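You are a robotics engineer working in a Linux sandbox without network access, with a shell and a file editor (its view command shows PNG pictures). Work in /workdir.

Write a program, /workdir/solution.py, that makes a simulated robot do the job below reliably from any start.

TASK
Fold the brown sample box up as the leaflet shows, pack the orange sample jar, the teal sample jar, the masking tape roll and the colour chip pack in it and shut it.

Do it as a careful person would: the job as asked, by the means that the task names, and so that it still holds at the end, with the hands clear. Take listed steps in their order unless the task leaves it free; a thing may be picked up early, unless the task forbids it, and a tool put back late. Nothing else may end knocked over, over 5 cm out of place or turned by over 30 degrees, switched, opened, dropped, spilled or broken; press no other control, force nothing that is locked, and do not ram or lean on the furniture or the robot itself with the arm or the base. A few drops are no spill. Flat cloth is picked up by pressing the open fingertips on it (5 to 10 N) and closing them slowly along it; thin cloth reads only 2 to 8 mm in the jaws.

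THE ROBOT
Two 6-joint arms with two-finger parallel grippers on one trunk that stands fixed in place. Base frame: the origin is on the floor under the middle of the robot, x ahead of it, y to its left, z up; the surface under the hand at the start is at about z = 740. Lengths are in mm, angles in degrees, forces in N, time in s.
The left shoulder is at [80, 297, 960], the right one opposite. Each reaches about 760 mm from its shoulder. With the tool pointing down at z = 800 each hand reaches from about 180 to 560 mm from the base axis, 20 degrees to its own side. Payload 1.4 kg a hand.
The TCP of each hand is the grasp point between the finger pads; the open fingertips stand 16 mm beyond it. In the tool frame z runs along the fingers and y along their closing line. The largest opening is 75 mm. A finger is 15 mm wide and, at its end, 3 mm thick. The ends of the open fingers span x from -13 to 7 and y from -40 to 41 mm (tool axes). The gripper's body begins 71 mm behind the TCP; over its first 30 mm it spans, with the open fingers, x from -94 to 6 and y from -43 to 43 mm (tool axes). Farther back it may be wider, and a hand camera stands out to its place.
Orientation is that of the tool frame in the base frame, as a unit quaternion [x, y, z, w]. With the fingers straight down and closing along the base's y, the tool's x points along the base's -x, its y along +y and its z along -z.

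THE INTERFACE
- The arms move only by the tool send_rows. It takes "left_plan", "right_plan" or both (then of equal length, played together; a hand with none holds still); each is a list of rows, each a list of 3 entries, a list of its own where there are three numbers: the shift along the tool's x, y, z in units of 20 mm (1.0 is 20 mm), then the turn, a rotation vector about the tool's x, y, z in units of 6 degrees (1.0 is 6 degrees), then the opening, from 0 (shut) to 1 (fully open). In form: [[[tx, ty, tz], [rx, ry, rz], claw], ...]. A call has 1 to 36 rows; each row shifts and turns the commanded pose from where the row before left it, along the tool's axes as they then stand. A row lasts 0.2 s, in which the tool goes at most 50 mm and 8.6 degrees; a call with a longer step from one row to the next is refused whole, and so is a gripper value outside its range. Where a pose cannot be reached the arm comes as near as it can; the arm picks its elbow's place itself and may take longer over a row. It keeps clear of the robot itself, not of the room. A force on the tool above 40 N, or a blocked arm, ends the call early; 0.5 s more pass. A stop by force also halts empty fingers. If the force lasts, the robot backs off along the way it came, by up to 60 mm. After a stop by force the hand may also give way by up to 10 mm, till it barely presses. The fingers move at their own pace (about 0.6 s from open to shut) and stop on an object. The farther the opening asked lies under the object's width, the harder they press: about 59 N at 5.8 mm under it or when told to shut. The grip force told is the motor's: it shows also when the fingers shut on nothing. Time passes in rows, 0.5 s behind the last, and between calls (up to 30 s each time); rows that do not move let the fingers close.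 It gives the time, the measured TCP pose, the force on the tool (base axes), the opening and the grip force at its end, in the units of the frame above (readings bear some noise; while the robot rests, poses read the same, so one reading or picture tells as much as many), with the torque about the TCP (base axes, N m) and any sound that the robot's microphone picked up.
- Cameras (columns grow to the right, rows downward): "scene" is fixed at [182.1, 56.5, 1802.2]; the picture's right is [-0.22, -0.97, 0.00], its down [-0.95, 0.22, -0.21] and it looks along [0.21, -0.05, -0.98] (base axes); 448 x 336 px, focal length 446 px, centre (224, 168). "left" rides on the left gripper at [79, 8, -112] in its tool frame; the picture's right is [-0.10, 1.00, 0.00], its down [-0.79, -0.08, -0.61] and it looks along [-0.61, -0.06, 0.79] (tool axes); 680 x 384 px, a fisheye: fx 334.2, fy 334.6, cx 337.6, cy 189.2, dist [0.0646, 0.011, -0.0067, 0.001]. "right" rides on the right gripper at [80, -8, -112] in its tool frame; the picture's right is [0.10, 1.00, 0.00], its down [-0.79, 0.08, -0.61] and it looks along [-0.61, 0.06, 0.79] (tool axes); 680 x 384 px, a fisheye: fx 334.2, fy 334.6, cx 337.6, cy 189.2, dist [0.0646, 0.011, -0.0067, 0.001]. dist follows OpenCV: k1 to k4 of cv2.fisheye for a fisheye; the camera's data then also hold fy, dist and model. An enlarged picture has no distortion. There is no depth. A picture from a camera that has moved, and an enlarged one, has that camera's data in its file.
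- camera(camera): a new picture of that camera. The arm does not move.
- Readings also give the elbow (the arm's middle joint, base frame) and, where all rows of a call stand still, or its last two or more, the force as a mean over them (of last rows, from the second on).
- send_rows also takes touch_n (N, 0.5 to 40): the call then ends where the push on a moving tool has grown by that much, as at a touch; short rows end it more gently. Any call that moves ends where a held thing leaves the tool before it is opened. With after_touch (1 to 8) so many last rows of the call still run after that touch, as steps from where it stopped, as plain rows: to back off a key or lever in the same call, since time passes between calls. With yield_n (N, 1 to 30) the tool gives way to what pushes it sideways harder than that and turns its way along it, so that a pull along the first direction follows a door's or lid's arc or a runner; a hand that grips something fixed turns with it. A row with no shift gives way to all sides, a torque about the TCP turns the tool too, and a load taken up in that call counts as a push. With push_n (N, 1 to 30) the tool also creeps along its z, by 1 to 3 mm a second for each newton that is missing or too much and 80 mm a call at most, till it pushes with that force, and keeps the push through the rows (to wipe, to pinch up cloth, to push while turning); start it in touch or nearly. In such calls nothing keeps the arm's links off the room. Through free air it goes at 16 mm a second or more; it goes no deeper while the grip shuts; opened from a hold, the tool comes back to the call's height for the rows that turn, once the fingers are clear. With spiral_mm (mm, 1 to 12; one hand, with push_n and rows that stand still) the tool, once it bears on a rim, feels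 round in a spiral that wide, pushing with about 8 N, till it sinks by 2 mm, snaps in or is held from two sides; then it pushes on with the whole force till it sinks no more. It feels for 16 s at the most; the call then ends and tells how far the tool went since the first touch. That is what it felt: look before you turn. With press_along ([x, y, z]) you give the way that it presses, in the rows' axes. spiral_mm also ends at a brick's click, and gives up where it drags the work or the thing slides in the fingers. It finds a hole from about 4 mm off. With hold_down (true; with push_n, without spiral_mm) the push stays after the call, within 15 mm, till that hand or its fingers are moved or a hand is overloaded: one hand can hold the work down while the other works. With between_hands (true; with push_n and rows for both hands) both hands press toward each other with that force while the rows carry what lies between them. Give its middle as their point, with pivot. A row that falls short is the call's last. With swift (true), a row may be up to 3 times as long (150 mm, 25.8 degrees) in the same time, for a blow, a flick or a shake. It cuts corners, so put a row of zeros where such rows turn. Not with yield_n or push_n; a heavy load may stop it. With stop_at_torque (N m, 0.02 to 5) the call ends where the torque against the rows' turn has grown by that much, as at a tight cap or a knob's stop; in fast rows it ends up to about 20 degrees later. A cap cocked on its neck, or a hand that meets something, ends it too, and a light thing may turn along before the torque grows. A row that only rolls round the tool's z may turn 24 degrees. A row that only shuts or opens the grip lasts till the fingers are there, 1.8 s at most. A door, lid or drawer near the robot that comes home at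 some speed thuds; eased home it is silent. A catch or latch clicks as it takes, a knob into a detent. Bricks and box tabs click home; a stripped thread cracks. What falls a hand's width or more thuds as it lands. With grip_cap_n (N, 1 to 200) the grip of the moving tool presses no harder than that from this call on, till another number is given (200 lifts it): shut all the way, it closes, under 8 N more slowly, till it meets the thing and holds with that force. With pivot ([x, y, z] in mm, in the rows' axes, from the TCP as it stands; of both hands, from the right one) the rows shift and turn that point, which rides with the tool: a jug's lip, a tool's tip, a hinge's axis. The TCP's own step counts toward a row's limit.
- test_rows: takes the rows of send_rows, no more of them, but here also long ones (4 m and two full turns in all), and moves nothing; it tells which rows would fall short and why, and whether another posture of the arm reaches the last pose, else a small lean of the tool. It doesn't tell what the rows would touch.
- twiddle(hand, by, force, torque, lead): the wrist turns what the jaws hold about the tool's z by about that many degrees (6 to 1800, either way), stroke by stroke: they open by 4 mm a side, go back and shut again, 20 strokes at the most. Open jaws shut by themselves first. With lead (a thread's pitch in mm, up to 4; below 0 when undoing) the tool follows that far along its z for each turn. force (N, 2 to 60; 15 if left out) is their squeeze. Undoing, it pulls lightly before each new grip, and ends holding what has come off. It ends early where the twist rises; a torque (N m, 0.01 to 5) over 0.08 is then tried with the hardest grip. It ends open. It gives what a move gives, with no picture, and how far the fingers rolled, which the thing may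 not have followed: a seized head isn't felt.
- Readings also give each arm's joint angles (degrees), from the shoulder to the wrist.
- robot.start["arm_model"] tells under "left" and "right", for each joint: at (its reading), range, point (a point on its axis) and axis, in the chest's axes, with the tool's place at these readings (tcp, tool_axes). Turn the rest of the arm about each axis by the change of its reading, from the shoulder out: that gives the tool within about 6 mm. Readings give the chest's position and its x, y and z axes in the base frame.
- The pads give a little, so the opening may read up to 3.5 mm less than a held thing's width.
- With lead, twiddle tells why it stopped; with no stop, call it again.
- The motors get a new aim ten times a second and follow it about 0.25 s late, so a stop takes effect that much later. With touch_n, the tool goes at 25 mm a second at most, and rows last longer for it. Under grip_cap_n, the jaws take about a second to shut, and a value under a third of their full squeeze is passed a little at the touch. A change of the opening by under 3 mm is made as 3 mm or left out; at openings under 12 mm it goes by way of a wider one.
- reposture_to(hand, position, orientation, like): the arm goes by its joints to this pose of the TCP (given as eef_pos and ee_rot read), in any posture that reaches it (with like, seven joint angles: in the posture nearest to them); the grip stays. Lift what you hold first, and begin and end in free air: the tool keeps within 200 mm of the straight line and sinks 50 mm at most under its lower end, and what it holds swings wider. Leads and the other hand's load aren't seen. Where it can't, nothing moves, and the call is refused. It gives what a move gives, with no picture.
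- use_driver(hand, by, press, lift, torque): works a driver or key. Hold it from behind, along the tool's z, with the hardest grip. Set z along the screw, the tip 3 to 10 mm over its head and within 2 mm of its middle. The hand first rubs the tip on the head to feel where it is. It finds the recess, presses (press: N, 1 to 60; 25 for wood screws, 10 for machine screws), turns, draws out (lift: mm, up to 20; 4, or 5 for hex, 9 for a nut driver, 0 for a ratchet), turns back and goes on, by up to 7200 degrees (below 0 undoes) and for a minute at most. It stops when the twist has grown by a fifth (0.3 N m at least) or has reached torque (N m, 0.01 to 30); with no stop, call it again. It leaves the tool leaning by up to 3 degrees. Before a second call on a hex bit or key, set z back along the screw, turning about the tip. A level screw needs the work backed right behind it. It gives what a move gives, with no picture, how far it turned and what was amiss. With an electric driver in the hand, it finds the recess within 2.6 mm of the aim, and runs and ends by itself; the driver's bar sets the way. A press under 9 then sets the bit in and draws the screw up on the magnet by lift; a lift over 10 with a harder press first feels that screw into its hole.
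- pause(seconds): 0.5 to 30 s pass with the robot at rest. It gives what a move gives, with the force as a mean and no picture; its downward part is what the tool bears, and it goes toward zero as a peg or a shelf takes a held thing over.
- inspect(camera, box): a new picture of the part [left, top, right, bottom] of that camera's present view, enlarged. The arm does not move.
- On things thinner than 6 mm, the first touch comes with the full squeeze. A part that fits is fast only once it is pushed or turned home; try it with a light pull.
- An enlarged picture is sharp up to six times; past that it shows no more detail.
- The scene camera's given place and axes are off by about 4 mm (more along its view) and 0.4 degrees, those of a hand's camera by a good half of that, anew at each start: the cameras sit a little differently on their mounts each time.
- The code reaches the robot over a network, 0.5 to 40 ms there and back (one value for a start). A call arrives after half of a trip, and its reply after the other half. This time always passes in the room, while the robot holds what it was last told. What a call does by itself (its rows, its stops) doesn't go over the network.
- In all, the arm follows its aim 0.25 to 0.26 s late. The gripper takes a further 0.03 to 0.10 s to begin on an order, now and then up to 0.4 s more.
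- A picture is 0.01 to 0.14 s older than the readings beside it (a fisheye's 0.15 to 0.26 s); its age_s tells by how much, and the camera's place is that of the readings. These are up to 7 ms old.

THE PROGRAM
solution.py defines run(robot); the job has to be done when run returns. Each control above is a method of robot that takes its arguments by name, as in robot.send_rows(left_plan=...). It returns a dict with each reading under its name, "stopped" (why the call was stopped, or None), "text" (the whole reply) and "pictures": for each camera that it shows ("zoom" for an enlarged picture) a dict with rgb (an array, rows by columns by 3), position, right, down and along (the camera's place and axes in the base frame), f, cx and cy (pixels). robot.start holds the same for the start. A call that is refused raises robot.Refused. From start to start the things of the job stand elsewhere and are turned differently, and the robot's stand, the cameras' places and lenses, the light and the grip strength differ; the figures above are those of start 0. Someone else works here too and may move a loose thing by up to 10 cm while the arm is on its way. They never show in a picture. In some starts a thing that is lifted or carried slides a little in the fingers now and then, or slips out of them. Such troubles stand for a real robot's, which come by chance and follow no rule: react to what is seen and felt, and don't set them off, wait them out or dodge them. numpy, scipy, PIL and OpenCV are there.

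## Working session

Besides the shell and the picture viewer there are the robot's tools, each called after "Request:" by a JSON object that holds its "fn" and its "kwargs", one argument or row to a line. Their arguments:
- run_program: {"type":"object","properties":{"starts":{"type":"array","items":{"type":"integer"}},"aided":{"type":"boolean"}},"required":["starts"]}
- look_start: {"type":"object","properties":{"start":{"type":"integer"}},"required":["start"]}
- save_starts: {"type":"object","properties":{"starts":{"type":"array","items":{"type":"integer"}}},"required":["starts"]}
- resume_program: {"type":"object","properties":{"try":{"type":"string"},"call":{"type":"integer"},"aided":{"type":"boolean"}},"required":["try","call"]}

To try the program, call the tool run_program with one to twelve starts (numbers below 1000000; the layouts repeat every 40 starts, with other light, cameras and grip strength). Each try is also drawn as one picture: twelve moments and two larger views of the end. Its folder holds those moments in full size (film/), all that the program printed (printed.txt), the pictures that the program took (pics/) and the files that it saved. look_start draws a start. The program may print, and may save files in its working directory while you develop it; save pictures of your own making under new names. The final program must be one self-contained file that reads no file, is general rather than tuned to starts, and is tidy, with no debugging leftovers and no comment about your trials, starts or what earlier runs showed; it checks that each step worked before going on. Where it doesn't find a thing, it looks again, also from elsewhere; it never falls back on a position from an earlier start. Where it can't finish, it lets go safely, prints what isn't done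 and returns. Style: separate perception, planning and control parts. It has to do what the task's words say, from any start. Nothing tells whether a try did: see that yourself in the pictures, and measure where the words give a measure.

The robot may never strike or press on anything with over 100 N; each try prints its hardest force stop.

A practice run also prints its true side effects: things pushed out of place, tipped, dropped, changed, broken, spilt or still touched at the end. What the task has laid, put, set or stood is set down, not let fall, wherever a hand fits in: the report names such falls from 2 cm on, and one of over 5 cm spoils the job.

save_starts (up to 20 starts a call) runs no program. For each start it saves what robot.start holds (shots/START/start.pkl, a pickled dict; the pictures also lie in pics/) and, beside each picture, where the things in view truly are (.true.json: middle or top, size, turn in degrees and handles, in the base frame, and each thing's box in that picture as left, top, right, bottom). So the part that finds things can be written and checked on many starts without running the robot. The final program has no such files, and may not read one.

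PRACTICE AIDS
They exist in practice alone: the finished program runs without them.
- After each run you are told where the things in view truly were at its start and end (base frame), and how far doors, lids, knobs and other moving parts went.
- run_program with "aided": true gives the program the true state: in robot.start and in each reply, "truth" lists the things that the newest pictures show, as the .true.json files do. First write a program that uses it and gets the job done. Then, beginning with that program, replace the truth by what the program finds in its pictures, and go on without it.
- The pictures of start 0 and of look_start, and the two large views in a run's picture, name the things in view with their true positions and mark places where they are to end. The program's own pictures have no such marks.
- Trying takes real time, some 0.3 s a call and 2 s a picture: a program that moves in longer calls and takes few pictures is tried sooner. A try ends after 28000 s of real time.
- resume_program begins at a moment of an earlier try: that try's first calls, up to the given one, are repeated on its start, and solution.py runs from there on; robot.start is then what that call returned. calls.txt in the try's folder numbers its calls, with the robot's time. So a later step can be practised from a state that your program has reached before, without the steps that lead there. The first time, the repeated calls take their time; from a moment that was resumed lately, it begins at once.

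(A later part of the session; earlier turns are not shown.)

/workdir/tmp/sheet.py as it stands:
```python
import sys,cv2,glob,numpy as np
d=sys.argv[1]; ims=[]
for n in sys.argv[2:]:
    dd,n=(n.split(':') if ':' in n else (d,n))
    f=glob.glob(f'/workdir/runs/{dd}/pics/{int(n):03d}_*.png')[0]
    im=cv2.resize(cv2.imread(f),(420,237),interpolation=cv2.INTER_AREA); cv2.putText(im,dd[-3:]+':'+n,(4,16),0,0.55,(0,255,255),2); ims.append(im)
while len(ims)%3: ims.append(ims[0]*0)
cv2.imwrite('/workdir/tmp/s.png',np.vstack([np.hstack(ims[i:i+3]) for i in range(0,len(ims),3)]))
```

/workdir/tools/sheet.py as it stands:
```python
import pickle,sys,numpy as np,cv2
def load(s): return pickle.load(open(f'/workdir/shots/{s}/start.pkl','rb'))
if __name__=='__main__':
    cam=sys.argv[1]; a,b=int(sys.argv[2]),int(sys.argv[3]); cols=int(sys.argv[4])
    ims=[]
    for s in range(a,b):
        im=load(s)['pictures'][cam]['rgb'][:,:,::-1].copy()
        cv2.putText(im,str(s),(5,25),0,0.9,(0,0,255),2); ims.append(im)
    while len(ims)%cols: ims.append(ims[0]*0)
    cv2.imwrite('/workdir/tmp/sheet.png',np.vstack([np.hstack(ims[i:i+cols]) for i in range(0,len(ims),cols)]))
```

Request:
{"fn": "run_program", "kwargs": {
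  "starts": [704,707,710,713,716,719,722,725,728,730],
  "aided": false
}}

```text
start 704: the program ran to its end; ended at 478 s after 227 calls; force stops 0; side effects: none; picture: runs/117_start704/film.png
truly, at the start (base frame, mm): brown sample box middle [518.0, -185.0, 741.0], turned 177.0 degrees; orange sample jar middle [426.0, 165.0, 759.0], turned -84.0 degrees; brown sample box inside top [518.0, -187.0, 743.0], turned 177.0 degrees; teal sample jar middle [434.0, 89.0, 759.0], turned -84.0 degrees; masking tape roll middle [516.0, 173.0, 753.0], turned -174.0 degrees; colour chip pack middle [524.0, 97.0, 753.0], turned -84.0 degrees; brown sample box right front ear middle [406.0, -66.0, 741.0], turned to -0.0 degrees (shut 90.0, open 0.0); brown sample box right side middle [400.0, -179.0, 741.0], turned to 0.0 degrees (shut 90.0, open 0.0); folded teal t-shirt middle [514.0, 378.0, 792.0], turned -90.0 degrees; brown sample box right back ear middle [394.0, -291.0, 741.0], turned to 0.0 degrees (shut 90.0, open 0.0); folded teal t-shirt middle [527.0, 377.0, 771.0], turned -89.0 degrees; folded teal t-shirt middle [518.0, 380.0, 750.0], turned -91.0 degrees; brown sample box front wall middle [524.0, -72.0, 741.0], turned to -0.0 degrees (shut 90.0, open 0.0); brown sample box wall top middle [526.0, -42.0, 741.0], turned to -0.0 degrees (shut 90.0, open 0.0); brown sample box inner wall middle [527.0, -13.0, 741.0], turned to -0.0 degrees (shut 90.0, open 0.0); picking tray middle [478.0, 132.0, 747.0], turned -84.0 degrees
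truly, at the end (base frame, mm): brown sample box middle [445.0, -226.0, 742.0], turned -180.0 degrees; orange sample jar middle [426.0, 165.0, 759.0], turned -84.0 degrees; brown sample box inside top [445.0, -228.0, 743.0], turned -180.0 degrees; teal sample jar middle [434.0, 89.0, 759.0], turned -84.0 degrees; masking tape roll middle [516.0, 173.0, 753.0], turned -174.0 degrees; colour chip pack middle [524.0, 97.0, 753.0], turned -84.0 degrees; brown sample box right lid wing middle [339.0, -452.0, 742.0], turned to 0.0 degrees (shut 90.0, open 0.0); folded teal t-shirt middle [514.0, 378.0, 792.0], turned -90.0 degrees; folded teal t-shirt middle [527.0, 377.0, 771.0], turned -89.0 degrees; folded teal t-shirt middle [518.0, 380.0, 750.0], turned -91.0 degrees; mini roller sleeve middle [367.0, -721.0, 770.0], turned 180.0 degrees; brown sample box right back ear middle [328.0, -340.0, 742.0], turned to 0.0 degrees (shut 90.0, open 0.0); brown sample box lid flap middle [447.0, -551.0, 742.0], turned to 0.0 degrees (shut 90.0, open 0.0); brown sample box lid middle [446.0, -448.0, 742.0], turned to -0.0 degrees (shut 90.0, open 0.0); stencil brush middle [367.0, -779.0, 781.0], turned 180.0 degrees; sanding block middle [457.0, -675.0, 758.0], turned -90.0 degrees
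truly, parts that move: brown sample box right front ear turns from 90 (shut) to 0 (open) degrees: -0 at the start, -0 to -0 on the way, 0 at the end; brown sample box right side turns from 90 (shut) to 0 (open) degrees: 0 at the start, 0 to 0 on the way, 0 at the end; brown sample box right back ear turns from 90 (shut) to 0 (open) degrees: 0 at the start, 0 to 0 on the way, 0 at the end; brown sample box front wall turns from 90 (shut) to 0 (open) degrees: -0 at the start, -0 to -0 on the way, 0 at the end; brown sample box wall top turns from 90 (shut) to 0 (open) degrees: -0 at the start, -0 to -0 on the way, -0 at the end; brown sample box inner wall turns from 90 (shut) to 0 (open) degrees: -0 at the start, -0 to -0 on the way, 0 at the end; brown sample box back wall turns from 90 (shut) to 0 (open) degrees: -0 at the start, -0 to -0 on the way, 0 at the end; brown sample box right lid wing turns from 90 (shut) to 0 (open) degrees: 0 at the start, 0 to 0 on the way, 0 at the end
Stopped because the box could not be made out. Not done: finding the blank, folding the sides up, folding the ears in, locking the front wall, raising the back wall, folding the wings, folding the tuck flap, packing the things, shutting the lid.

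start 707: the program ran to its end; ended at 2438 s after 1180 calls; force stops 3, the hardest at 40 N; side effects: none; picture: runs/117_start707/film.png
truly, at the start (base frame, mm): brown sample box middle [437.0, -205.0, 741.0], turned -173.0 degrees; orange sample jar middle [360.0, 138.0, 759.0], turned -68.0 degrees; brown sample box inside top [437.0, -207.0, 743.0], turned -173.0 degrees; teal sample jar middle [388.0, 67.0, 759.0], turned -68.0 degrees; masking tape roll middle [444.0, 169.0, 753.0], turned -158.0 degrees; colour chip pack middle [472.0, 99.0, 753.0], turned -68.0 degrees; brown sample box right side middle [320.0, -220.0, 741.0], turned to 0.0 degrees (shut 90.0, open 0.0); brown sample box right front ear middle [306.0, -108.0, 741.0], turned to -0.0 degrees (shut 90.0, open 0.0); folded teal t-shirt middle [464.0, 378.0, 792.0], turned -90.0 degrees; brown sample box front wall middle [423.0, -93.0, 741.0], turned to -0.0 degrees (shut 90.0, open 0.0); brown sample box right back ear middle [334.0, -331.0, 741.0], turned to 0.0 degrees (shut 90.0, open 0.0); folded teal t-shirt middle [477.0, 377.0, 771.0], turned -89.0 degrees; brown sample box wall top middle [419.0, -63.0, 741.0], turned to -0.0 degrees (shut 90.0, open 0.0); brown sample box inner wall middle [416.0, -34.0, 741.0], turned to -0.0 degrees (shut 90.0, open 0.0); folded teal t-shirt middle [468.0, 380.0, 750.0], turned -91.0 degrees; brown sample box back wall middle [451.0, -317.0, 741.0], turned to -0.0 degrees (shut 90.0, open 0.0)
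truly, at the end (base frame, mm): brown sample box middle [500.0, -141.0, 741.0], turned 167.0 degrees; orange sample jar middle [486.0, -183.0, 758.0], turned -139.0 degrees; brown sample box inside top [500.0, -143.0, 743.0], turned 167.0 degrees; teal sample jar middle [444.0, -173.0, 758.0], turned -142.0 degrees; masking tape roll middle [537.0, -136.0, 752.0], turned 168.0 degrees; colour chip pack middle [476.0, -119.0, 752.0], turned 37.0 degrees; folded teal t-shirt middle [464.0, 378.0, 792.0], turned -90.0 degrees; folded teal t-shirt middle [477.0, 377.0, 771.0], turned -89.0 degrees; mini roller sleeve middle [317.0, -721.0, 770.0], turned 180.0 degrees; folded teal t-shirt middle [468.0, 380.0, 750.0], turned -91.0 degrees; sanding block middle [407.0, -675.0, 758.0], turned -90.0 degrees; stencil brush middle [317.0, -779.0, 781.0], turned 180.0 degrees; pink tape roll middle [317.0, -846.0, 749.0], turned 180.0 degrees; brown sample box right back ear middle [421.0, -209.0, 768.0], turned to 89.5 degrees (shut 90.0, open 0.0); brown sample box back wall middle [480.0, -227.0, 768.0], turned to 87.7 degrees (shut 90.0, open 0.0)
truly, parts that move: brown sample box right side turns from 90 (shut) to 0 (open) degrees: 0 at the start, 0 to 141.2 on the way, 89.7 at the end; brown sample box right front ear turns from 90 (shut) to 0 (open) degrees: -0 at the start, -13.6 to 140.9 on the way, 89.6 at the end; brown sample box front wall turns from 90 (shut) to 0 (open) degrees: -0 at the start, -0.2 to 90.9 on the way, 89.5 at the end; brown sample box right back ear turns from 90 (shut) to 0 (open) degrees: 0 at the start, -13.6 to 151.5 on the way, 89.5 at the end; brown sample box wall top turns from 90 (shut) to 0 (open) degrees: -0 at the start, -0.5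 to 88.9 on the way, 85 at the end; brown sample box inner wall turns from 90 (shut) to 0 (open) degrees: -0 at the start, -0 to 125.9 on the way, 94.2 at the end; brown sample box back wall turns from 90 (shut) to 0 (open) degrees: -0 at the start, -1.4 to 90.5 on the way, 87.7 at the end; brown sample box right lid wing turns from 90 (shut) to 0 (open) degrees: 0 at the start, 0 to 156.8 on the way, 92.2 at the end

start 710: the program ran to its end; ended at 1815 s after 872 calls; force stops 0; side effects: none; picture: runs/117_start710/film.png
truly, at the start (base frame, mm): brown sample box middle [528.0, -240.0, 741.0], turned 157.0 degrees; orange sample jar middle [539.0, 129.0, 759.0], turned -119.0 degrees; brown sample box inside top [527.0, -241.0, 743.0], turned 157.0 degrees; teal sample jar middle [502.0, 63.0, 759.0], turned -119.0 degrees; masking tape roll middle [617.0, 85.0, 753.0], turned 151.0 degrees; colour chip pack middle [581.0, 18.0, 753.0], turned -119.0 degrees; brown sample box right side middle [419.0, -193.0, 741.0], turned to 0.0 degrees (shut 90.0, open 0.0); brown sample box right back ear middle [375.0, -297.0, 741.0], turned to 0.0 degrees (shut 90.0, open 0.0); brown sample box right front ear middle [464.0, -90.0, 741.0], turned to -0.0 degrees (shut 90.0, open 0.0); folded teal t-shirt middle [514.0, 328.0, 792.0], turned -90.0 degrees; brown sample box right lid wing middle [340.0, -404.0, 741.0], turned to 0.0 degrees (shut 90.0, open 0.0); folded teal t-shirt middle [527.0, 327.0, 771.0], turned -89.0 degrees; folded teal t-shirt middle [518.0, 330.0, 750.0], turned -91.0 degrees; brown sample box back wall middle [483.0, -344.0, 741.0], turned to -0.0 degrees (shut 90.0, open 0.0); brown sample box front wall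 middle [573.0, -136.0, 741.0], turned to -0.0 degrees (shut 90.0, open 0.0); brown sample box wall top middle [584.0, -108.0, 741.0], turned to -0.0 degrees (shut 90.0, open 0.0)
truly, at the end (base frame, mm): brown sample box middle [426.0, -166.0, 741.0], turned 174.0 degrees; orange sample jar middle [435.0, -213.0, 758.0], turned -125.0 degrees; brown sample box inside top [426.0, -168.0, 743.0], turned 174.0 degrees; teal sample jar middle [385.0, -204.0, 758.0], turned -125.0 degrees; masking tape roll middle [469.0, -145.0, 752.0], turned 164.0 degrees; colour chip pack middle [391.0, -140.0, 752.0], turned 165.0 degrees; folded teal t-shirt middle [514.0, 328.0, 792.0], turned -90.0 degrees; mini roller sleeve middle [367.0, -771.0, 770.0], turned 180.0 degrees; folded teal t-shirt middle [527.0, 327.0, 771.0], turned -89.0 degrees; folded teal t-shirt middle [518.0, 330.0, 750.0], turned -91.0 degrees; brown sample box right back ear middle [355.0, -242.0, 768.0], turned to 90.0 degrees (shut 90.0, open 0.0); sanding block middle [457.0, -725.0, 758.0], turned -90.0 degrees; brown sample box back wall middle [416.0, -253.0, 768.0], turned to 88.0 degrees (shut 90.0, open 0.0); stencil brush middle [367.0, -829.0, 781.0], turned 180.0 degrees; brown sample box right lid wing middle [339.0, -160.0, 770.0], turned to 88.1 degrees (shut 90.0, open 0.0); brown sample box lid middle [425.0, -173.0, 791.0], turned to 94.3 degrees (shut 90.0, open 0.0)
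truly, parts that move: brown sample box right side turns from 90 (shut) to 0 (open) degrees: 0 at the start, 0 to 143.5 on the way, 89.6 at the end; brown sample box right back ear turns from 90 (shut) to 0 (open) degrees: 0 at the start, -20.3 to 145.8 on the way, 90 at the end; brown sample box right front ear turns from 90 (shut) to 0 (open) degrees: -0 at the start, -20.3 to 146.9 on the way, 89.6 at the end; brown sample box right lid wing turns from 90 (shut) to 0 (open) degrees: 0 at the start, 0 to 147.7 on the way, 88.1 at the end; brown sample box back wall turns from 90 (shut) to 0 (open) degrees: -0 at the start, -0.6 to 90.5 on the way, 88 at the end; brown sample box front wall turns from 90 (shut) to 0 (open) degrees: -0 at the start, -0.3 to 90.7 on the way, 89.5 at the end; brown sample box wall top turns from 90 (shut) to 0 (open) degrees: -0 at the start, -0.3 to 89.7 on the way, 85.9 at the end; brown sample box lid turns from 90 (shut) to 0 (open) degrees: 0 at the start, -1.3 to 94.3 on the way, 94.3 at the end

start 713: the program ran to its end; ended at 1864 s after 879 calls; force stops 0; side effects: none; picture: runs/117_start713/film.png
truly, at the start (base frame, mm): brown sample box middle [386.0, -114.0, 741.0], turned -167.0 degrees; orange sample jar middle [391.0, 246.0, 759.0], turned -73.0 degrees; brown sample box inside top [387.0, -116.0, 743.0], turned -167.0 degrees; teal sample jar middle [412.0, 173.0, 759.0], turned -73.0 degrees; masking tape roll middle [478.0, 270.0, 753.0], turned -163.0 degrees; colour chip pack middle [499.0, 197.0, 753.0], turned -73.0 degrees; brown sample box right front ear middle [245.0, -32.0, 741.0], turned to -0.0 degrees (shut 90.0, open 0.0); brown sample box right side middle [271.0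, -142.0, 741.0], turned to -0.0 degrees (shut 90.0, open 0.0); brown sample box front wall middle [360.0, -4.0, 741.0], turned to -0.0 degrees (shut 90.0, open 0.0); brown sample box wall top middle [353.0, 25.0, 741.0], turned to 0.0 degrees (shut 90.0, open 0.0); brown sample box inner wall middle [346.0, 54.0, 741.0], turned to 0.0 degrees (shut 90.0, open 0.0); picking tray middle [448.0, 223.0, 747.0], turned -73.0 degrees; brown sample box right back ear middle [297.0, -251.0, 741.0], turned to 0.0 degrees (shut 90.0, open 0.0); folded teal t-shirt middle [414.0, 478.0, 792.0], turned -90.0 degrees; brown sample box back wall middle [412.0, -225.0, 741.0], turned to -0.0 degrees (shut 90.0, open 0.0); folded teal t-shirt middle [427.0, 477.0, 771.0], turned -89.0 degrees
truly, at the end (base frame, mm): brown sample box middle [400.0, -58.0, 741.0], turned 169.0 degrees; orange sample jar middle [403.0, -102.0, 758.0], turned -43.0 degrees; brown sample box inside top [400.0, -60.0, 743.0], turned 169.0 degrees; teal sample jar middle [345.0, -92.0, 758.0], turned -45.0 degrees; masking tape roll middle [445.0, -39.0, 752.0], turned 146.0 degrees; colour chip pack middle [365.0, -26.0, 752.0], turned -160.0 degrees; folded teal t-shirt middle [414.0, 478.0, 792.0], turned -90.0 degrees; mini roller sleeve middle [267.0, -621.0, 770.0], turned 180.0 degrees; folded teal t-shirt middle [427.0, 477.0, 771.0], turned -89.0 degrees; sanding block middle [357.0, -575.0, 758.0], turned -90.0 degrees; stencil brush middle [267.0, -679.0, 781.0], turned 180.0 degrees; folded teal t-shirt middle [418.0, 480.0, 750.0], turned -91.0 degrees; pink tape roll middle [267.0, -746.0, 749.0], turned 180.0 degrees; picking tray middle [448.0, 223.0, 747.0], turned -73.0 degrees;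 green tape roll middle [267.0, -829.0, 749.0], turned 180.0 degrees; wooden caddy middle [478.0, -775.0, 775.0], turned -90.0 degrees
truly, parts that move: brown sample box right front ear turns from 90 (shut) to 0 (open) degrees: -0 at the start, -26.7 to 146.2 on the way, 89.6 at the end; brown sample box right side turns from 90 (shut) to 0 (open) degrees: -0 at the start, -0 to 147.4 on the way, 89.7 at the end; brown sample box front wall turns from 90 (shut) to 0 (open) degrees: -0 at the start, -0.1 to 90.7 on the way, 89.5 at the end; brown sample box wall top turns from 90 (shut) to 0 (open) degrees: 0 at the start, -0.2 to 90 on the way, 86.4 at the end; brown sample box inner wall turns from 90 (shut) to 0 (open) degrees: 0 at the start, 0 to 120.4 on the way, 92.8 at the end; brown sample box right back ear turns from 90 (shut) to 0 (open) degrees: 0 at the start, -27 to 147.2 on the way, 89.5 at the end; brown sample box back wall turns from 90 (shut) to 0 (open) degrees: -0 at the start, -0.7 to 90.5 on the way, 87.7 at the end; brown sample box lid turns from 90 (shut) to 0 (open) degrees: 0 at the start, -1.2 to 94.6 on the way, 94.5 at the end

start 716: the program ran to its end; ended at 4260 s after 2724 calls; force stops 0; side effects: none; picture: runs/117_start716/film.png
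truly, at the start (base frame, mm): brown sample box middle [465.0, -118.0, 741.0], turned -174.0 degrees; orange sample jar middle [449.0, 220.0, 759.0], turned -91.0 degrees; brown sample box inside top [465.0, -120.0, 743.0], turned -174.0 degrees; teal sample jar middle [448.0, 144.0, 759.0], turned -91.0 degrees; masking tape roll middle [539.0, 217.0, 753.0], turned 179.0 degrees; colour chip pack middle [538.0, 141.0, 753.0], turned -91.0 degrees; brown sample box right front ear middle [335.0, -19.0, 741.0], turned to -0.0 degrees (shut 90.0, open 0.0); brown sample box right side middle [348.0, -131.0, 741.0], turned to 0.0 degrees (shut 90.0, open 0.0); picking tray middle [496.0, 182.0, 747.0], turned -91.0 degrees; brown sample box front wall middle [452.0, -5.0, 741.0], turned to -0.0 degrees (shut 90.0, open 0.0); brown sample box wall top middle [449.0, 24.0, 741.0], turned to -0.0 degrees (shut 90.0, open 0.0); brown sample box right back ear middle [361.0, -243.0, 741.0], turned to 0.0 degrees (shut 90.0, open 0.0); brown sample box inner wall middle [446.0, 54.0, 741.0], turned to -0.0 degrees (shut 90.0, open 0.0); folded teal t-shirt middle [514.0, 428.0, 792.0], turned -90.0 degrees; folded teal t-shirt middle [527.0, 427.0, 771.0], turned -89.0 degrees; folded teal t-shirt middle [518.0, 430.0, 750.0], turned -91.0 degrees
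truly, at the end (base frame, mm): brown sample box middle [437.0, -95.0, 741.0], turned 173.0 degrees; orange sample jar middle [442.0, -140.0, 758.0], turned -138.0 degrees; brown sample box inside top [437.0, -97.0, 743.0], turned 173.0 degrees; teal sample jar middle [382.0, -133.0, 758.0], turned -58.0 degrees; masking tape roll middle [477.0, -73.0, 752.0], turned -167.0 degrees; colour chip pack middle [406.0, -66.0, 752.0], turned 164.0 degrees; mini roller sleeve middle [367.0, -671.0, 770.0], turned 180.0 degrees; folded teal t-shirt middle [514.0, 428.0, 792.0], turned -90.0 degrees; folded teal t-shirt middle [527.0, 427.0, 771.0], turned -89.0 degrees; stencil brush middle [367.0, -729.0, 781.0], turned 180.0 degrees; folded teal t-shirt middle [518.0, 430.0, 750.0], turned -91.0 degrees; sanding block middle [457.0, -625.0, 758.0], turned -90.0 degrees; pink tape roll middle [367.0, -796.0, 749.0], turned 180.0 degrees; picking tray middle [496.0, 182.0, 747.0], turned -91.0 degrees; brown sample box right back ear middle [365.0, -171.0, 768.0], turned to 89.5 degrees (shut 90.0, open 0.0)
truly, parts that move: brown sample box right front ear turns from 90 (shut) to 0 (open) degrees: -0 at the start, -19 to 146 on the way, 89.6 at the end; brown sample box right side turns from 90 (shut) to 0 (open) degrees: 0 at the start, 0 to 143 on the way, 89.7 at the end; brown sample box front wall turns from 90 (shut) to 0 (open) degrees: -0 at the start, -0.1 to 91 on the way, 89.5 at the end; brown sample box wall top turns from 90 (shut) to 0 (open) degrees: -0 at the start, -0.3 to 97.2 on the way, 92.6 at the end; brown sample box right back ear turns from 90 (shut) to 0 (open) degrees: 0 at the start, -19 to 143.4 on the way, 89.5 at the end; brown sample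 box inner wall turns from 90 (shut) to 0 (open) degrees: -0 at the start, -0 to 109.5 on the way, 86.8 at the end; brown sample box back wall turns from 90 (shut) to 0 (open) degrees: -0 at the start, -0.9 to 90.5 on the way, 87.7 at the end; brown sample box right lid wing turns from 90 (shut) to 0 (open) degrees: 0 at the start, 0 to 156.5 on the way, 93 at the end

start 719: the program ran to its end; ended at 1880 s after 864 calls; force stops 0; side effects: none; picture: runs/117_start719/film.png
truly, at the start (base frame, mm): brown sample box middle [379.0, -160.0, 741.0], turned -177.0 degrees; orange sample jar middle [423.0, 235.0, 759.0], turned -104.0 degrees; brown sample box inside top [379.0, -161.0, 743.0], turned -177.0 degrees; teal sample jar middle [405.0, 161.0, 759.0], turned -104.0 degrees; masking tape roll middle [510.0, 211.0, 753.0], turned 166.0 degrees; colour chip pack middle [491.0, 137.0, 753.0], turned -104.0 degrees; brown sample box right front ear middle [255.0, -53.0, 741.0], turned to -0.0 degrees (shut 90.0, open 0.0); brown sample box right side middle [260.0, -165.0, 741.0], turned to -0.0 degrees (shut 90.0, open 0.0); brown sample box front wall middle [373.0, -47.0, 741.0], turned to -0.0 degrees (shut 90.0, open 0.0); brown sample box wall top middle [372.0, -17.0, 741.0], turned to -0.0 degrees (shut 90.0, open 0.0); brown sample box inner wall middle [371.0, 13.0, 741.0], turned to -0.0 degrees (shut 90.0, open 0.0); folded teal t-shirt middle [464.0, 428.0, 792.0], turned -90.0 degrees; brown sample box right back ear middle [266.0, -278.0, 741.0], turned to 0.0 degrees (shut 90.0, open 0.0); folded teal t-shirt middle [477.0, 427.0, 771.0], turned -89.0 degrees; brown sample box back wall middle [384.0, -273.0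, 741.0], turned to -0.0 degrees (shut 90.0, open 0.0); brown sample box left front ear middle [491.0, -42.0, 741.0], turned to -0.0 degrees (shut 90.0, open 0.0)
truly, at the end (base frame, mm): brown sample box middle [365.0, -86.0, 741.0], turned -176.0 degrees; orange sample jar middle [379.0, -128.0, 758.0], turned -100.0 degrees; brown sample box inside top [365.0, -88.0, 743.0], turned -176.0 degrees; teal sample jar middle [318.0, -133.0, 758.0], turned -62.0 degrees; masking tape roll middle [403.0, -56.0, 752.0], turned 149.0 degrees; colour chip pack middle [326.0, -65.0, 752.0], turned -146.0 degrees; mini roller sleeve middle [317.0, -671.0, 770.0], turned 180.0 degrees; folded teal t-shirt middle [464.0, 428.0, 792.0], turned -90.0 degrees; sanding block middle [407.0, -625.0, 758.0], turned -90.0 degrees; stencil brush middle [317.0, -729.0, 781.0], turned 180.0 degrees; folded teal t-shirt middle [477.0, 427.0, 771.0], turned -89.0 degrees; folded teal t-shirt middle [468.0, 430.0, 750.0], turned -91.0 degrees; pink tape roll middle [317.0, -796.0, 749.0], turned 180.0 degrees; brown sample box right back ear middle [308.0, -173.0, 768.0], turned to 89.5 degrees (shut 90.0, open 0.0); picking tray middle [461.0, 187.0, 747.0], turned -104.0 degrees; brown sample box back wall middle [371.0, -174.0, 768.0], turned to 87.7 degrees (shut 90.0, open 0.0)
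truly, parts that move: brown sample box right front ear turns from 90 (shut) to 0 (open) degrees: -0 at the start, -66.8 to 146.6 on the way, 89.6 at the end; brown sample box right side turns from 90 (shut) to 0 (open) degrees: -0 at the start, -0 to 157.5 on the way, 89.7 at the end; brown sample box front wall turns from 90 (shut) to 0 (open) degrees: -0 at the start, -0.1 to 90.6 on the way, 89.5 at the end; brown sample box wall top turns from 90 (shut) to 0 (open) degrees: -0 at the start, -0.4 to 94.1 on the way, 91.1 at the end; brown sample box inner wall turns from 90 (shut) to 0 (open) degrees: -0 at the start, -0 to 119.3 on the way, 88.1 at the end; brown sample box right back ear turns from 90 (shut) to 0 (open) degrees: 0 at the start, -66.8 to 147.3 on the way, 89.5 at the end; brown sample box back wall turns from 90 (shut) to 0 (open) degrees: -0 at the start, -1 to 90.5 on the way, 87.7 at the end; brown sample box left front ear turns from 90 (shut) to 0 (open) degrees: -0 at the start, -27.6 to 144.9 on the way, 89.6 at the end

start 722: the program ran to its end; ended at 1905 s after 922 calls; force stops 0; side effects: none; picture: runs/117_start722/film.png
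truly, at the start (base frame, mm): brown sample box middle [454.0, -108.0, 741.0], turned 174.0 degrees; orange sample jar middle [427.0, 251.0, 759.0], turned -94.0 degrees; brown sample box inside top [453.0, -110.0, 743.0], turned 174.0 degrees; teal sample jar middle [422.0, 175.0, 759.0], turned -94.0 degrees; masking tape roll middle [517.0, 242.0, 753.0], turned 176.0 degrees; colour chip pack middle [512.0, 167.0, 753.0], turned -94.0 degrees; brown sample box right side middle [336.0, -95.0, 741.0], turned to 0.0 degrees (shut 90.0, open 0.0); brown sample box right back ear middle [324.0, -207.0, 741.0], turned to 0.0 degrees (shut 90.0, open 0.0); brown sample box right front ear middle [348.0, 16.0, 741.0], turned to -0.0 degrees (shut 90.0, open 0.0); picking tray middle [473.0, 209.0, 747.0], turned -94.0 degrees; brown sample box back wall middle [442.0, -221.0, 741.0], turned to -0.0 degrees (shut 90.0, open 0.0); brown sample box inner wall middle [472.0, 64.0, 741.0], turned to -0.0 degrees (shut 90.0, open 0.0); brown sample box front wall middle [466.0, 5.0, 741.0], turned to -0.0 degrees (shut 90.0, open 0.0); brown sample box right lid wing middle [323.0, -320.0, 741.0], turned to 0.0 degrees (shut 90.0, open 0.0); brown sample box wall top middle [469.0, 34.0, 741.0], turned to -0.0 degrees (shut 90.0, open 0.0); folded teal t-shirt middle [514.0, 478.0, 792.0], turned -90.0 degrees
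truly, at the end (base frame, mm): brown sample box middle [421.0, -78.0, 741.0], turned 177.0 degrees; orange sample jar middle [433.0, -123.0, 758.0], turned -57.0 degrees; brown sample box inside top [421.0, -80.0, 743.0], turned 177.0 degrees; teal sample jar middle [372.0, -119.0, 758.0], turned -58.0 degrees; masking tape roll middle [462.0, -54.0, 752.0], turned -47.0 degrees; colour chip pack middle [386.0, -55.0, 752.0], turned -153.0 degrees; mini roller sleeve middle [367.0, -621.0, 770.0], turned 180.0 degrees; stencil brush middle [367.0, -679.0, 781.0], turned 180.0 degrees; folded teal t-shirt middle [514.0, 478.0, 792.0], turned -90.0 degrees; folded teal t-shirt middle [527.0, 477.0, 771.0], turned -89.0 degrees; sanding block middle [457.0, -575.0, 758.0], turned -90.0 degrees; folded teal t-shirt middle [518.0, 480.0, 750.0], turned -91.0 degrees; pink tape roll middle [367.0, -746.0, 749.0], turned 180.0 degrees; picking tray middle [473.0, 209.0, 747.0], turned -94.0 degrees; green tape roll middle [367.0, -829.0, 749.0], turned 180.0 degrees
truly, parts that move: brown sample box right side turns from 90 (shut) to 0 (open) degrees: 0 at the start, 0 to 151.3 on the way, 89.7 at the end; brown sample box right back ear turns from 90 (shut) to 0 (open) degrees: 0 at the start, -39.7 to 144.5 on the way, 89.5 at the end; brown sample box right front ear turns from 90 (shut) to 0 (open) degrees: -0 at the start, -39.3 to 145.5 on the way, 89.6 at the end; brown sample box back wall turns from 90 (shut) to 0 (open) degrees: -0 at the start, -1 to 90.5 on the way, 87.7 at the end; brown sample box inner wall turns from 90 (shut) to 0 (open) degrees: -0 at the start, -0 to 109 on the way, 87.3 at the end; brown sample box front wall turns from 90 (shut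) to 0 (open) degrees: -0 at the start, -0.3 to 90.7 on the way, 89.5 at the end; brown sample box right lid wing turns from 90 (shut) to 0 (open) degrees: 0 at the start, 0 to 158 on the way, 93.6 at the end; brown sample box wall top turns from 90 (shut) to 0 (open) degrees: -0 at the start, -0.3 to 94.6 on the way, 91.9 at the end

start 725: the program ran to its end; ended at 1880 s after 903 calls; force stops 0; side effects: none; picture: runs/117_start725/film.png
truly, at the start (base frame, mm): brown sample box middle [521.0, -169.0, 741.0], turned 167.0 degrees; orange sample jar middle [527.0, 232.0, 759.0], turned -85.0 degrees; brown sample box inside top [521.0, -171.0, 743.0], turned 167.0 degrees; teal sample jar middle [533.0, 156.0, 759.0], turned -85.0 degrees; masking tape roll middle [616.0, 237.0, 753.0], turned -175.0 degrees; colour chip pack middle [623.0, 162.0, 753.0], turned -85.0 degrees; brown sample box right side middle [406.0, -142.0, 741.0], turned to 0.0 degrees (shut 90.0, open 0.0); brown sample box right back ear middle [380.0, -252.0, 741.0], turned to 0.0 degrees (shut 90.0, open 0.0); brown sample box right front ear middle [432.0, -33.0, 741.0], turned to -0.0 degrees (shut 90.0, open 0.0); brown sample box right lid wing middle [365.0, -363.0, 741.0], turned to 0.0 degrees (shut 90.0, open 0.0); brown sample box back wall middle [495.0, -279.0, 741.0], turned to -0.0 degrees (shut 90.0, open 0.0); brown sample box front wall middle [547.0, -59.0, 741.0], turned to -0.0 degrees (shut 90.0, open 0.0); brown sample box wall top middle [554.0, -30.0, 741.0], turned to -0.0 degrees (shut 90.0, open 0.0); brown sample box lid middle [470.0, -385.0, 741.0], turned to 0.0 degrees (shut 90.0, open 0.0); picking tray middle [578.0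, 198.0, 747.0], turned -85.0 degrees; brown sample box inner wall middle [561.0, -1.0, 741.0], turned to -0.0 degrees (shut 90.0, open 0.0)
truly, at the end (base frame, mm): brown sample box middle [447.0, -42.0, 741.0], turned -171.0 degrees; orange sample jar middle [470.0, -88.0, 758.0], turned -134.0 degrees; brown sample box inside top [447.0, -44.0, 743.0], turned -171.0 degrees; teal sample jar middle [411.0, -88.0, 758.0], turned 81.0 degrees; masking tape roll middle [486.0, -5.0, 752.0], turned -145.0 degrees; colour chip pack middle [404.0, -27.0, 752.0], turned 179.0 degrees; mini roller sleeve middle [417.0, -671.0, 770.0], turned 180.0 degrees; stencil brush middle [417.0, -729.0, 781.0], turned 180.0 degrees; folded teal t-shirt middle [564.0, 428.0, 792.0], turned -90.0 degrees; sanding block middle [507.0, -625.0, 758.0], turned -90.0 degrees; folded teal t-shirt middle [577.0, 427.0, 771.0], turned -89.0 degrees; folded teal t-shirt middle [568.0, 430.0, 750.0], turned -91.0 degrees; pink tape roll middle [417.0, -796.0, 749.0], turned 180.0 degrees
truly, parts that move: brown sample box right side turns from 90 (shut) to 0 (open) degrees: 0 at the start, 0 to 147.2 on the way, 89.7 at the end; brown sample box right back ear turns from 90 (shut) to 0 (open) degrees: 0 at the start, -26.1 to 147.7 on the way, 89.6 at the end; brown sample box right front ear turns from 90 (shut) to 0 (open) degrees: -0 at the start, -25.8 to 145.9 on the way, 89.6 at the end; brown sample box right lid wing turns from 90 (shut) to 0 (open) degrees: 0 at the start, 0 to 152.3 on the way, 90.3 at the end; brown sample box back wall turns from 90 (shut) to 0 (open) degrees: -0 at the start, -0.8 to 90.5 on the way, 87.8 at the end; brown sample box front wall turns from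 90 (shut) to 0 (open) degrees: -0 at the start, -0.3 to 90.8 on the way, 89.5 at the end; brown sample box wall top turns from 90 (shut) to 0 (open) degrees: -0 at the start, -0.1 to 89.8 on the way, 86.3 at the end; brown sample box lid turns from 90 (shut) to 0 (open) degrees: 0 at the start, -0.9 to 94.6 on the way, 94.6 at the end

start 728: the program ran to its end; ended at 1693 s after 810 calls; force stops 1, the hardest at 40 N; side effects: none; picture: runs/117_start728/film.png
truly, at the start (base frame, mm): brown sample box middle [350.0, -208.0, 741.0], turned -154.0 degrees; orange sample jar middle [316.0, 169.0, 759.0], turned -79.0 degrees; brown sample box inside top [351.0, -209.0, 743.0], turned -154.0 degrees; teal sample jar middle [330.0, 94.0, 759.0], turned -79.0 degrees; masking tape roll middle [404.0, 184.0, 753.0], turned -169.0 degrees; colour chip pack middle [419.0, 109.0, 753.0], turned -79.0 degrees; brown sample box front wall middle [300.0, -106.0, 741.0], turned to -0.0 degrees (shut 90.0, open 0.0); folded teal t-shirt middle [414.0, 378.0, 792.0], turned -90.0 degrees; brown sample box wall top middle [287.0, -79.0, 741.0], turned to 0.0 degrees (shut 90.0, open 0.0); brown sample box inner wall middle [275.0, -53.0, 741.0], turned to 0.0 degrees (shut 90.0, open 0.0); brown sample box right front ear middle [195.0, -158.0, 741.0], turned to -0.0 degrees (shut 90.0, open 0.0); folded teal t-shirt middle [427.0, 377.0, 771.0], turned -89.0 degrees; brown sample box right side middle [244.0, -260.0, 741.0], turned to 0.0 degrees (shut 90.0, open 0.0); brown sample box left front ear middle [407.0, -55.0, 741.0], turned to -0.0 degrees (shut 90.0, open 0.0); folded teal t-shirt middle [418.0, 380.0, 750.0], turned -91.0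 degrees; brown sample box left side middle [456.0, -156.0, 741.0], turned to 0.0 degrees (shut 90.0, open 0.0)
truly, at the end (base frame, mm): brown sample box middle [459.0, -124.0, 741.0], turned 169.0 degrees; orange sample jar middle [459.0, -170.0, 758.0], turned 171.0 degrees; brown sample box inside top [458.0, -126.0, 743.0], turned 169.0 degrees; teal sample jar middle [401.0, -161.0, 758.0], turned -51.0 degrees; masking tape roll middle [494.0, -110.0, 752.0], turned -162.0 degrees; colour chip pack middle [432.0, -99.0, 752.0], turned 40.0 degrees; folded teal t-shirt middle [414.0, 378.0, 792.0], turned -90.0 degrees; folded teal t-shirt middle [427.0, 377.0, 771.0], turned -89.0 degrees; folded teal t-shirt middle [418.0, 380.0, 750.0], turned -91.0 degrees; mini roller sleeve middle [267.0, -721.0, 770.0], turned 180.0 degrees; sanding block middle [357.0, -675.0, 758.0], turned -90.0 degrees; stencil brush middle [267.0, -779.0, 781.0], turned 180.0 degrees; picking tray middle [381.0, 138.0, 747.0], turned -82.0 degrees; pink tape roll middle [267.0, -846.0, 749.0], turned 180.0 degrees; brown sample box right back ear middle [381.0, -193.0, 768.0], turned to 89.7 degrees (shut 90.0, open 0.0); brown sample box back wall middle [441.0, -210.0, 768.0], turned to 87.8 degrees (shut 90.0, open 0.0)
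truly, parts that move: brown sample box front wall turns from 90 (shut) to 0 (open) degrees: -0 at the start, -0.2 to 90.6 on the way, 89.5 at the end; brown sample box wall top turns from 90 (shut) to 0 (open) degrees: 0 at the start, -0.4 to 86.6 on the way, 83.3 at the end; brown sample box inner wall turns from 90 (shut) to 0 (open) degrees: 0 at the start, 0 to 118.4 on the way, 95.8 at the end; brown sample box right front ear turns from 90 (shut) to 0 (open) degrees: -0 at the start, -27.9 to 146.8 on the way, 89.6 at the end; brown sample box right side turns from 90 (shut) to 0 (open) degrees: 0 at the start, 0 to 146.6 on the way, 89.7 at the end; brown sample box left front ear turns from 90 (shut) to 0 (open) degrees: -0 at the start, -27.8 to 146.2 on the way, 89.6 at the end; brown sample box left side turns from 90 (shut) to 0 (open) degrees: 0 at the start, 0 to 147.7 on the way, 89.7 at the end; brown sample box right back ear turns from 90 (shut) to 0 (open) degrees: 0 at the start, -27.9 to 147.8 on the way, 89.7 at the end

start 730: the program ran to its end; ended at 1765 s after 857 calls; force stops 0; side effects: none; picture: runs/117_start730/film.png
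truly, at the start (base frame, mm): brown sample box middle [484.0, -261.0, 741.0], turned -161.0 degrees; orange sample jar middle [491.0, 92.0, 759.0], turned -96.0 degrees; brown sample box inside top [484.0, -263.0, 743.0], turned -161.0 degrees; teal sample jar middle [483.0, 17.0, 759.0], turned -96.0 degrees; masking tape roll middle [581.0, 81.0, 753.0], turned 174.0 degrees; colour chip pack middle [573.0, 5.0, 753.0], turned -96.0 degrees; brown sample box right front ear middle [335.0, -195.0, 741.0], turned to -0.0 degrees (shut 90.0, open 0.0); brown sample box right side middle [372.0, -301.0, 741.0], turned to -0.0 degrees (shut 90.0, open 0.0); brown sample box wall top middle [436.0, -126.0, 741.0], turned to 0.0 degrees (shut 90.0, open 0.0); brown sample box inner wall middle [427.0, -99.0, 741.0], turned to 0.0 degrees (shut 90.0, open 0.0); brown sample box front wall middle [446.0, -155.0, 741.0], turned to -0.0 degrees (shut 90.0, open 0.0); brown sample box right back ear middle [410.0, -407.0, 741.0], turned to 0.0 degrees (shut 90.0, open 0.0); picking tray middle [535.0, 49.0, 747.0], turned -96.0 degrees; brown sample box left front ear middle [558.0, -116.0, 741.0], turned to -0.0 degrees (shut 90.0, open 0.0); brown sample box back wall middle [521.0, -368.0, 741.0], turned to -0.0 degrees (shut 90.0, open 0.0); folded teal t-shirt middle [514.0, 328.0, 792.0], turned -90.0 degrees
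truly, at the end (base frame, mm): brown sample box middle [468.0, -223.0, 741.0], turned 179.0 degrees; orange sample jar middle [467.0, -266.0, 758.0], turned -177.0 degrees; brown sample box inside top [468.0, -225.0, 743.0], turned 179.0 degrees; teal sample jar middle [420.0, -265.0, 758.0], turned 125.0 degrees; masking tape roll middle [506.0, -198.0, 752.0], turned 174.0 degrees; colour chip pack middle [434.0, -204.0, 752.0], turned 30.0 degrees; folded teal t-shirt middle [514.0, 328.0, 792.0], turned -90.0 degrees; folded teal t-shirt middle [527.0, 327.0, 771.0], turned -89.0 degrees; brown sample box right back ear middle [404.0, -305.0, 768.0], turned to 89.6 degrees (shut 90.0, open 0.0); folded teal t-shirt middle [518.0, 330.0, 750.0], turned -91.0 degrees; mini roller sleeve middle [367.0, -771.0, 770.0], turned 180.0 degrees; sanding block middle [457.0, -725.0, 758.0], turned -90.0 degrees; brown sample box back wall middle [466.0, -311.0, 768.0], turned to 87.7 degrees (shut 90.0, open 0.0); stencil brush middle [367.0, -829.0, 781.0], turned 180.0 degrees; brown sample box right lid wing middle [381.0, -226.0, 770.0], turned to 89.8 degrees (shut 90.0, open 0.0); brown sample box right side middle [376.0, -221.0, 768.0], turned to 89.7 degrees (shut 90.0, open 0.0)
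truly, parts that move: brown sample box right front ear turns from 90 (shut) to 0 (open) degrees: -0 at the start, -27 to 146.5 on the way, 89.6 at the end; brown sample box right side turns from 90 (shut) to 0 (open) degrees: -0 at the start, -0 to 146 on the way, 89.7 at the end; brown sample box wall top turns from 90 (shut) to 0 (open) degrees: 0 at the start, -0.6 to 89.8 on the way, 86.8 at the end; brown sample box inner wall turns from 90 (shut) to 0 (open) degrees: 0 at the start, 0 to 120.8 on the way, 92.4 at the end; brown sample box front wall turns from 90 (shut) to 0 (open) degrees: -0 at the start, -0.2 to 90.7 on the way, 89.5 at the end; brown sample box right back ear turns from 90 (shut) to 0 (open) degrees: 0 at the start, -27 to 147.2 on the way, 89.6 at the end; brown sample box left front ear turns from 90 (shut) to 0 (open) degrees: -0 at the start, -27.8 to 145.9 on the way, 89.6 at the end; brown sample box back wall turns from 90 (shut) to 0 (open) degrees: -0 at the start, -0.9 to 90.5 on the way, 87.7 at the end
```

```bash
cd /workdir; cmp solution.py runs/117_start707/solution.py && echo same; a=""; for d in runs/117_*; do n=$(ls $d/pics | grep right.png | sed 's/_.*//' | sort -n | tail -1); a="$a $(basename $d):$n"; echo "$d: $(cat $d/printed.txt | head -c 200)"; done; python3 tmp/sheet.py x $a
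```

```text
same
runs/117_start704: Stopped because the box could not be made out. Not done: finding the blank, folding the sides up, folding the ears in, locking the front wall, raising the back wall, folding the wings, folding the tuc
runs/117_start707: 
runs/117_start710: 
runs/117_start713: 
runs/117_start716: 
runs/117_start719: 
runs/117_start722: 
runs/117_start725: 
runs/117_start728: 
runs/117_start730: 
```

View /workdir/tmp/s.png

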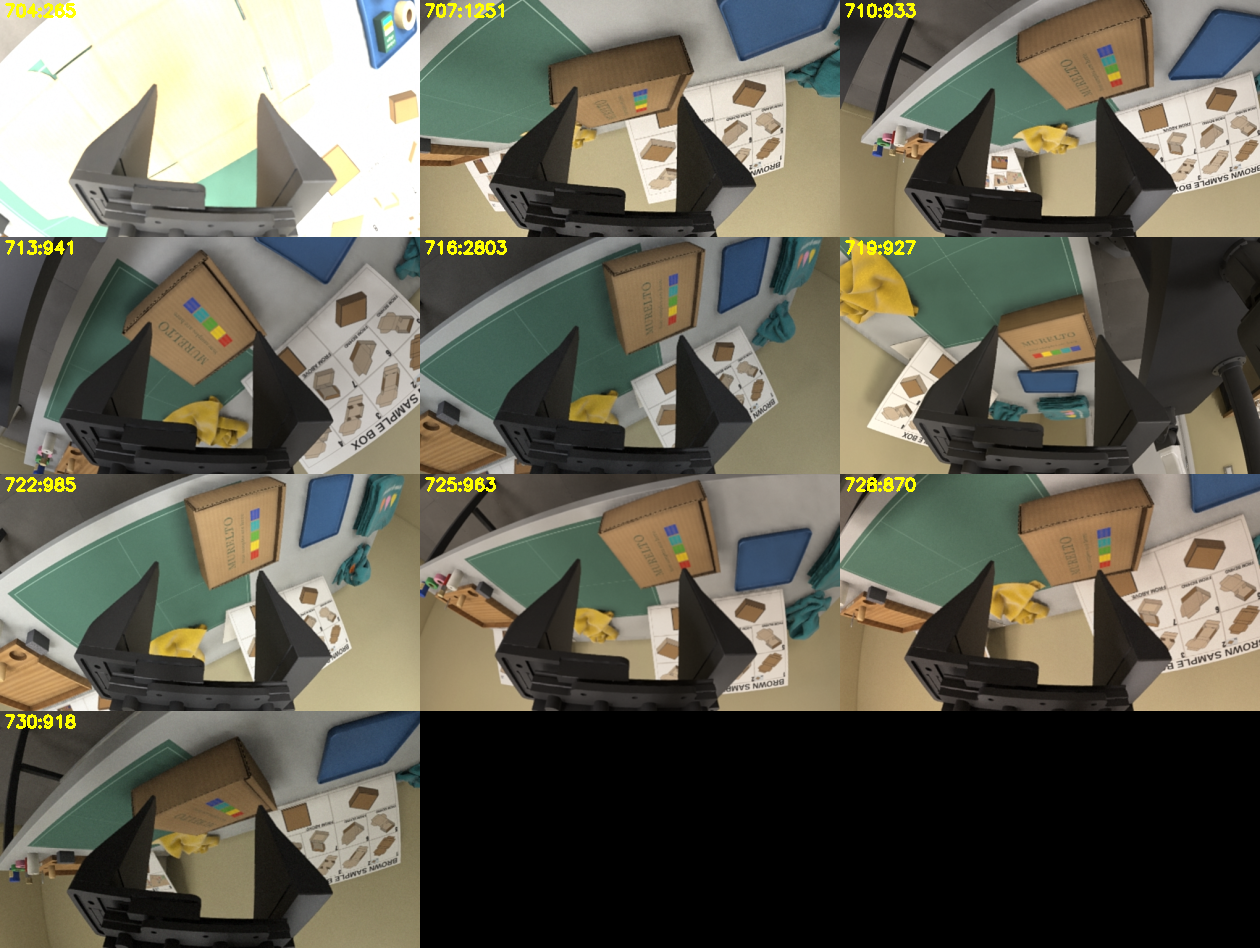

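View /workdir/runs/117_start704/film.png

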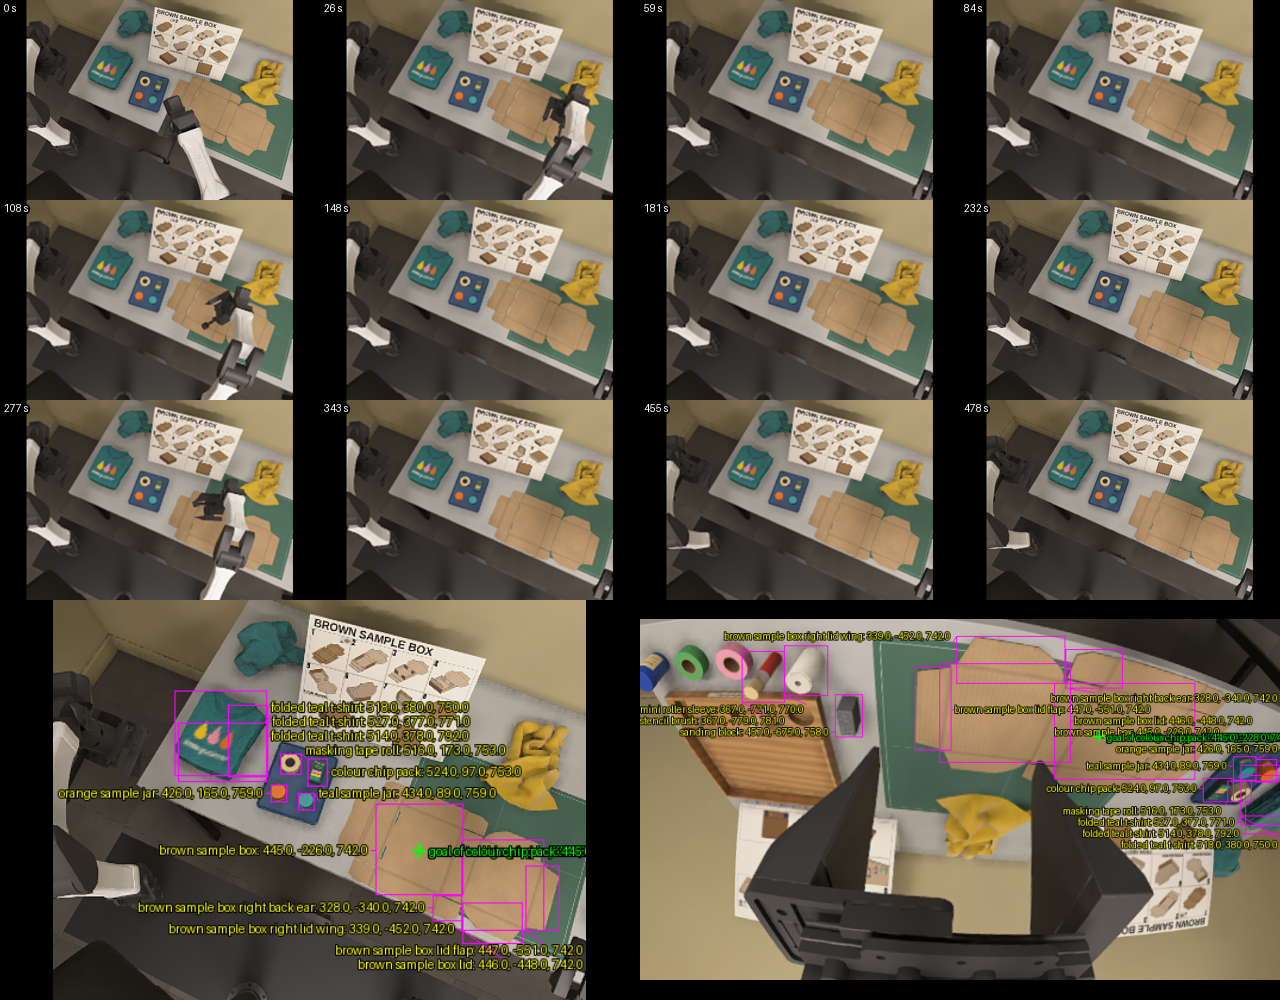

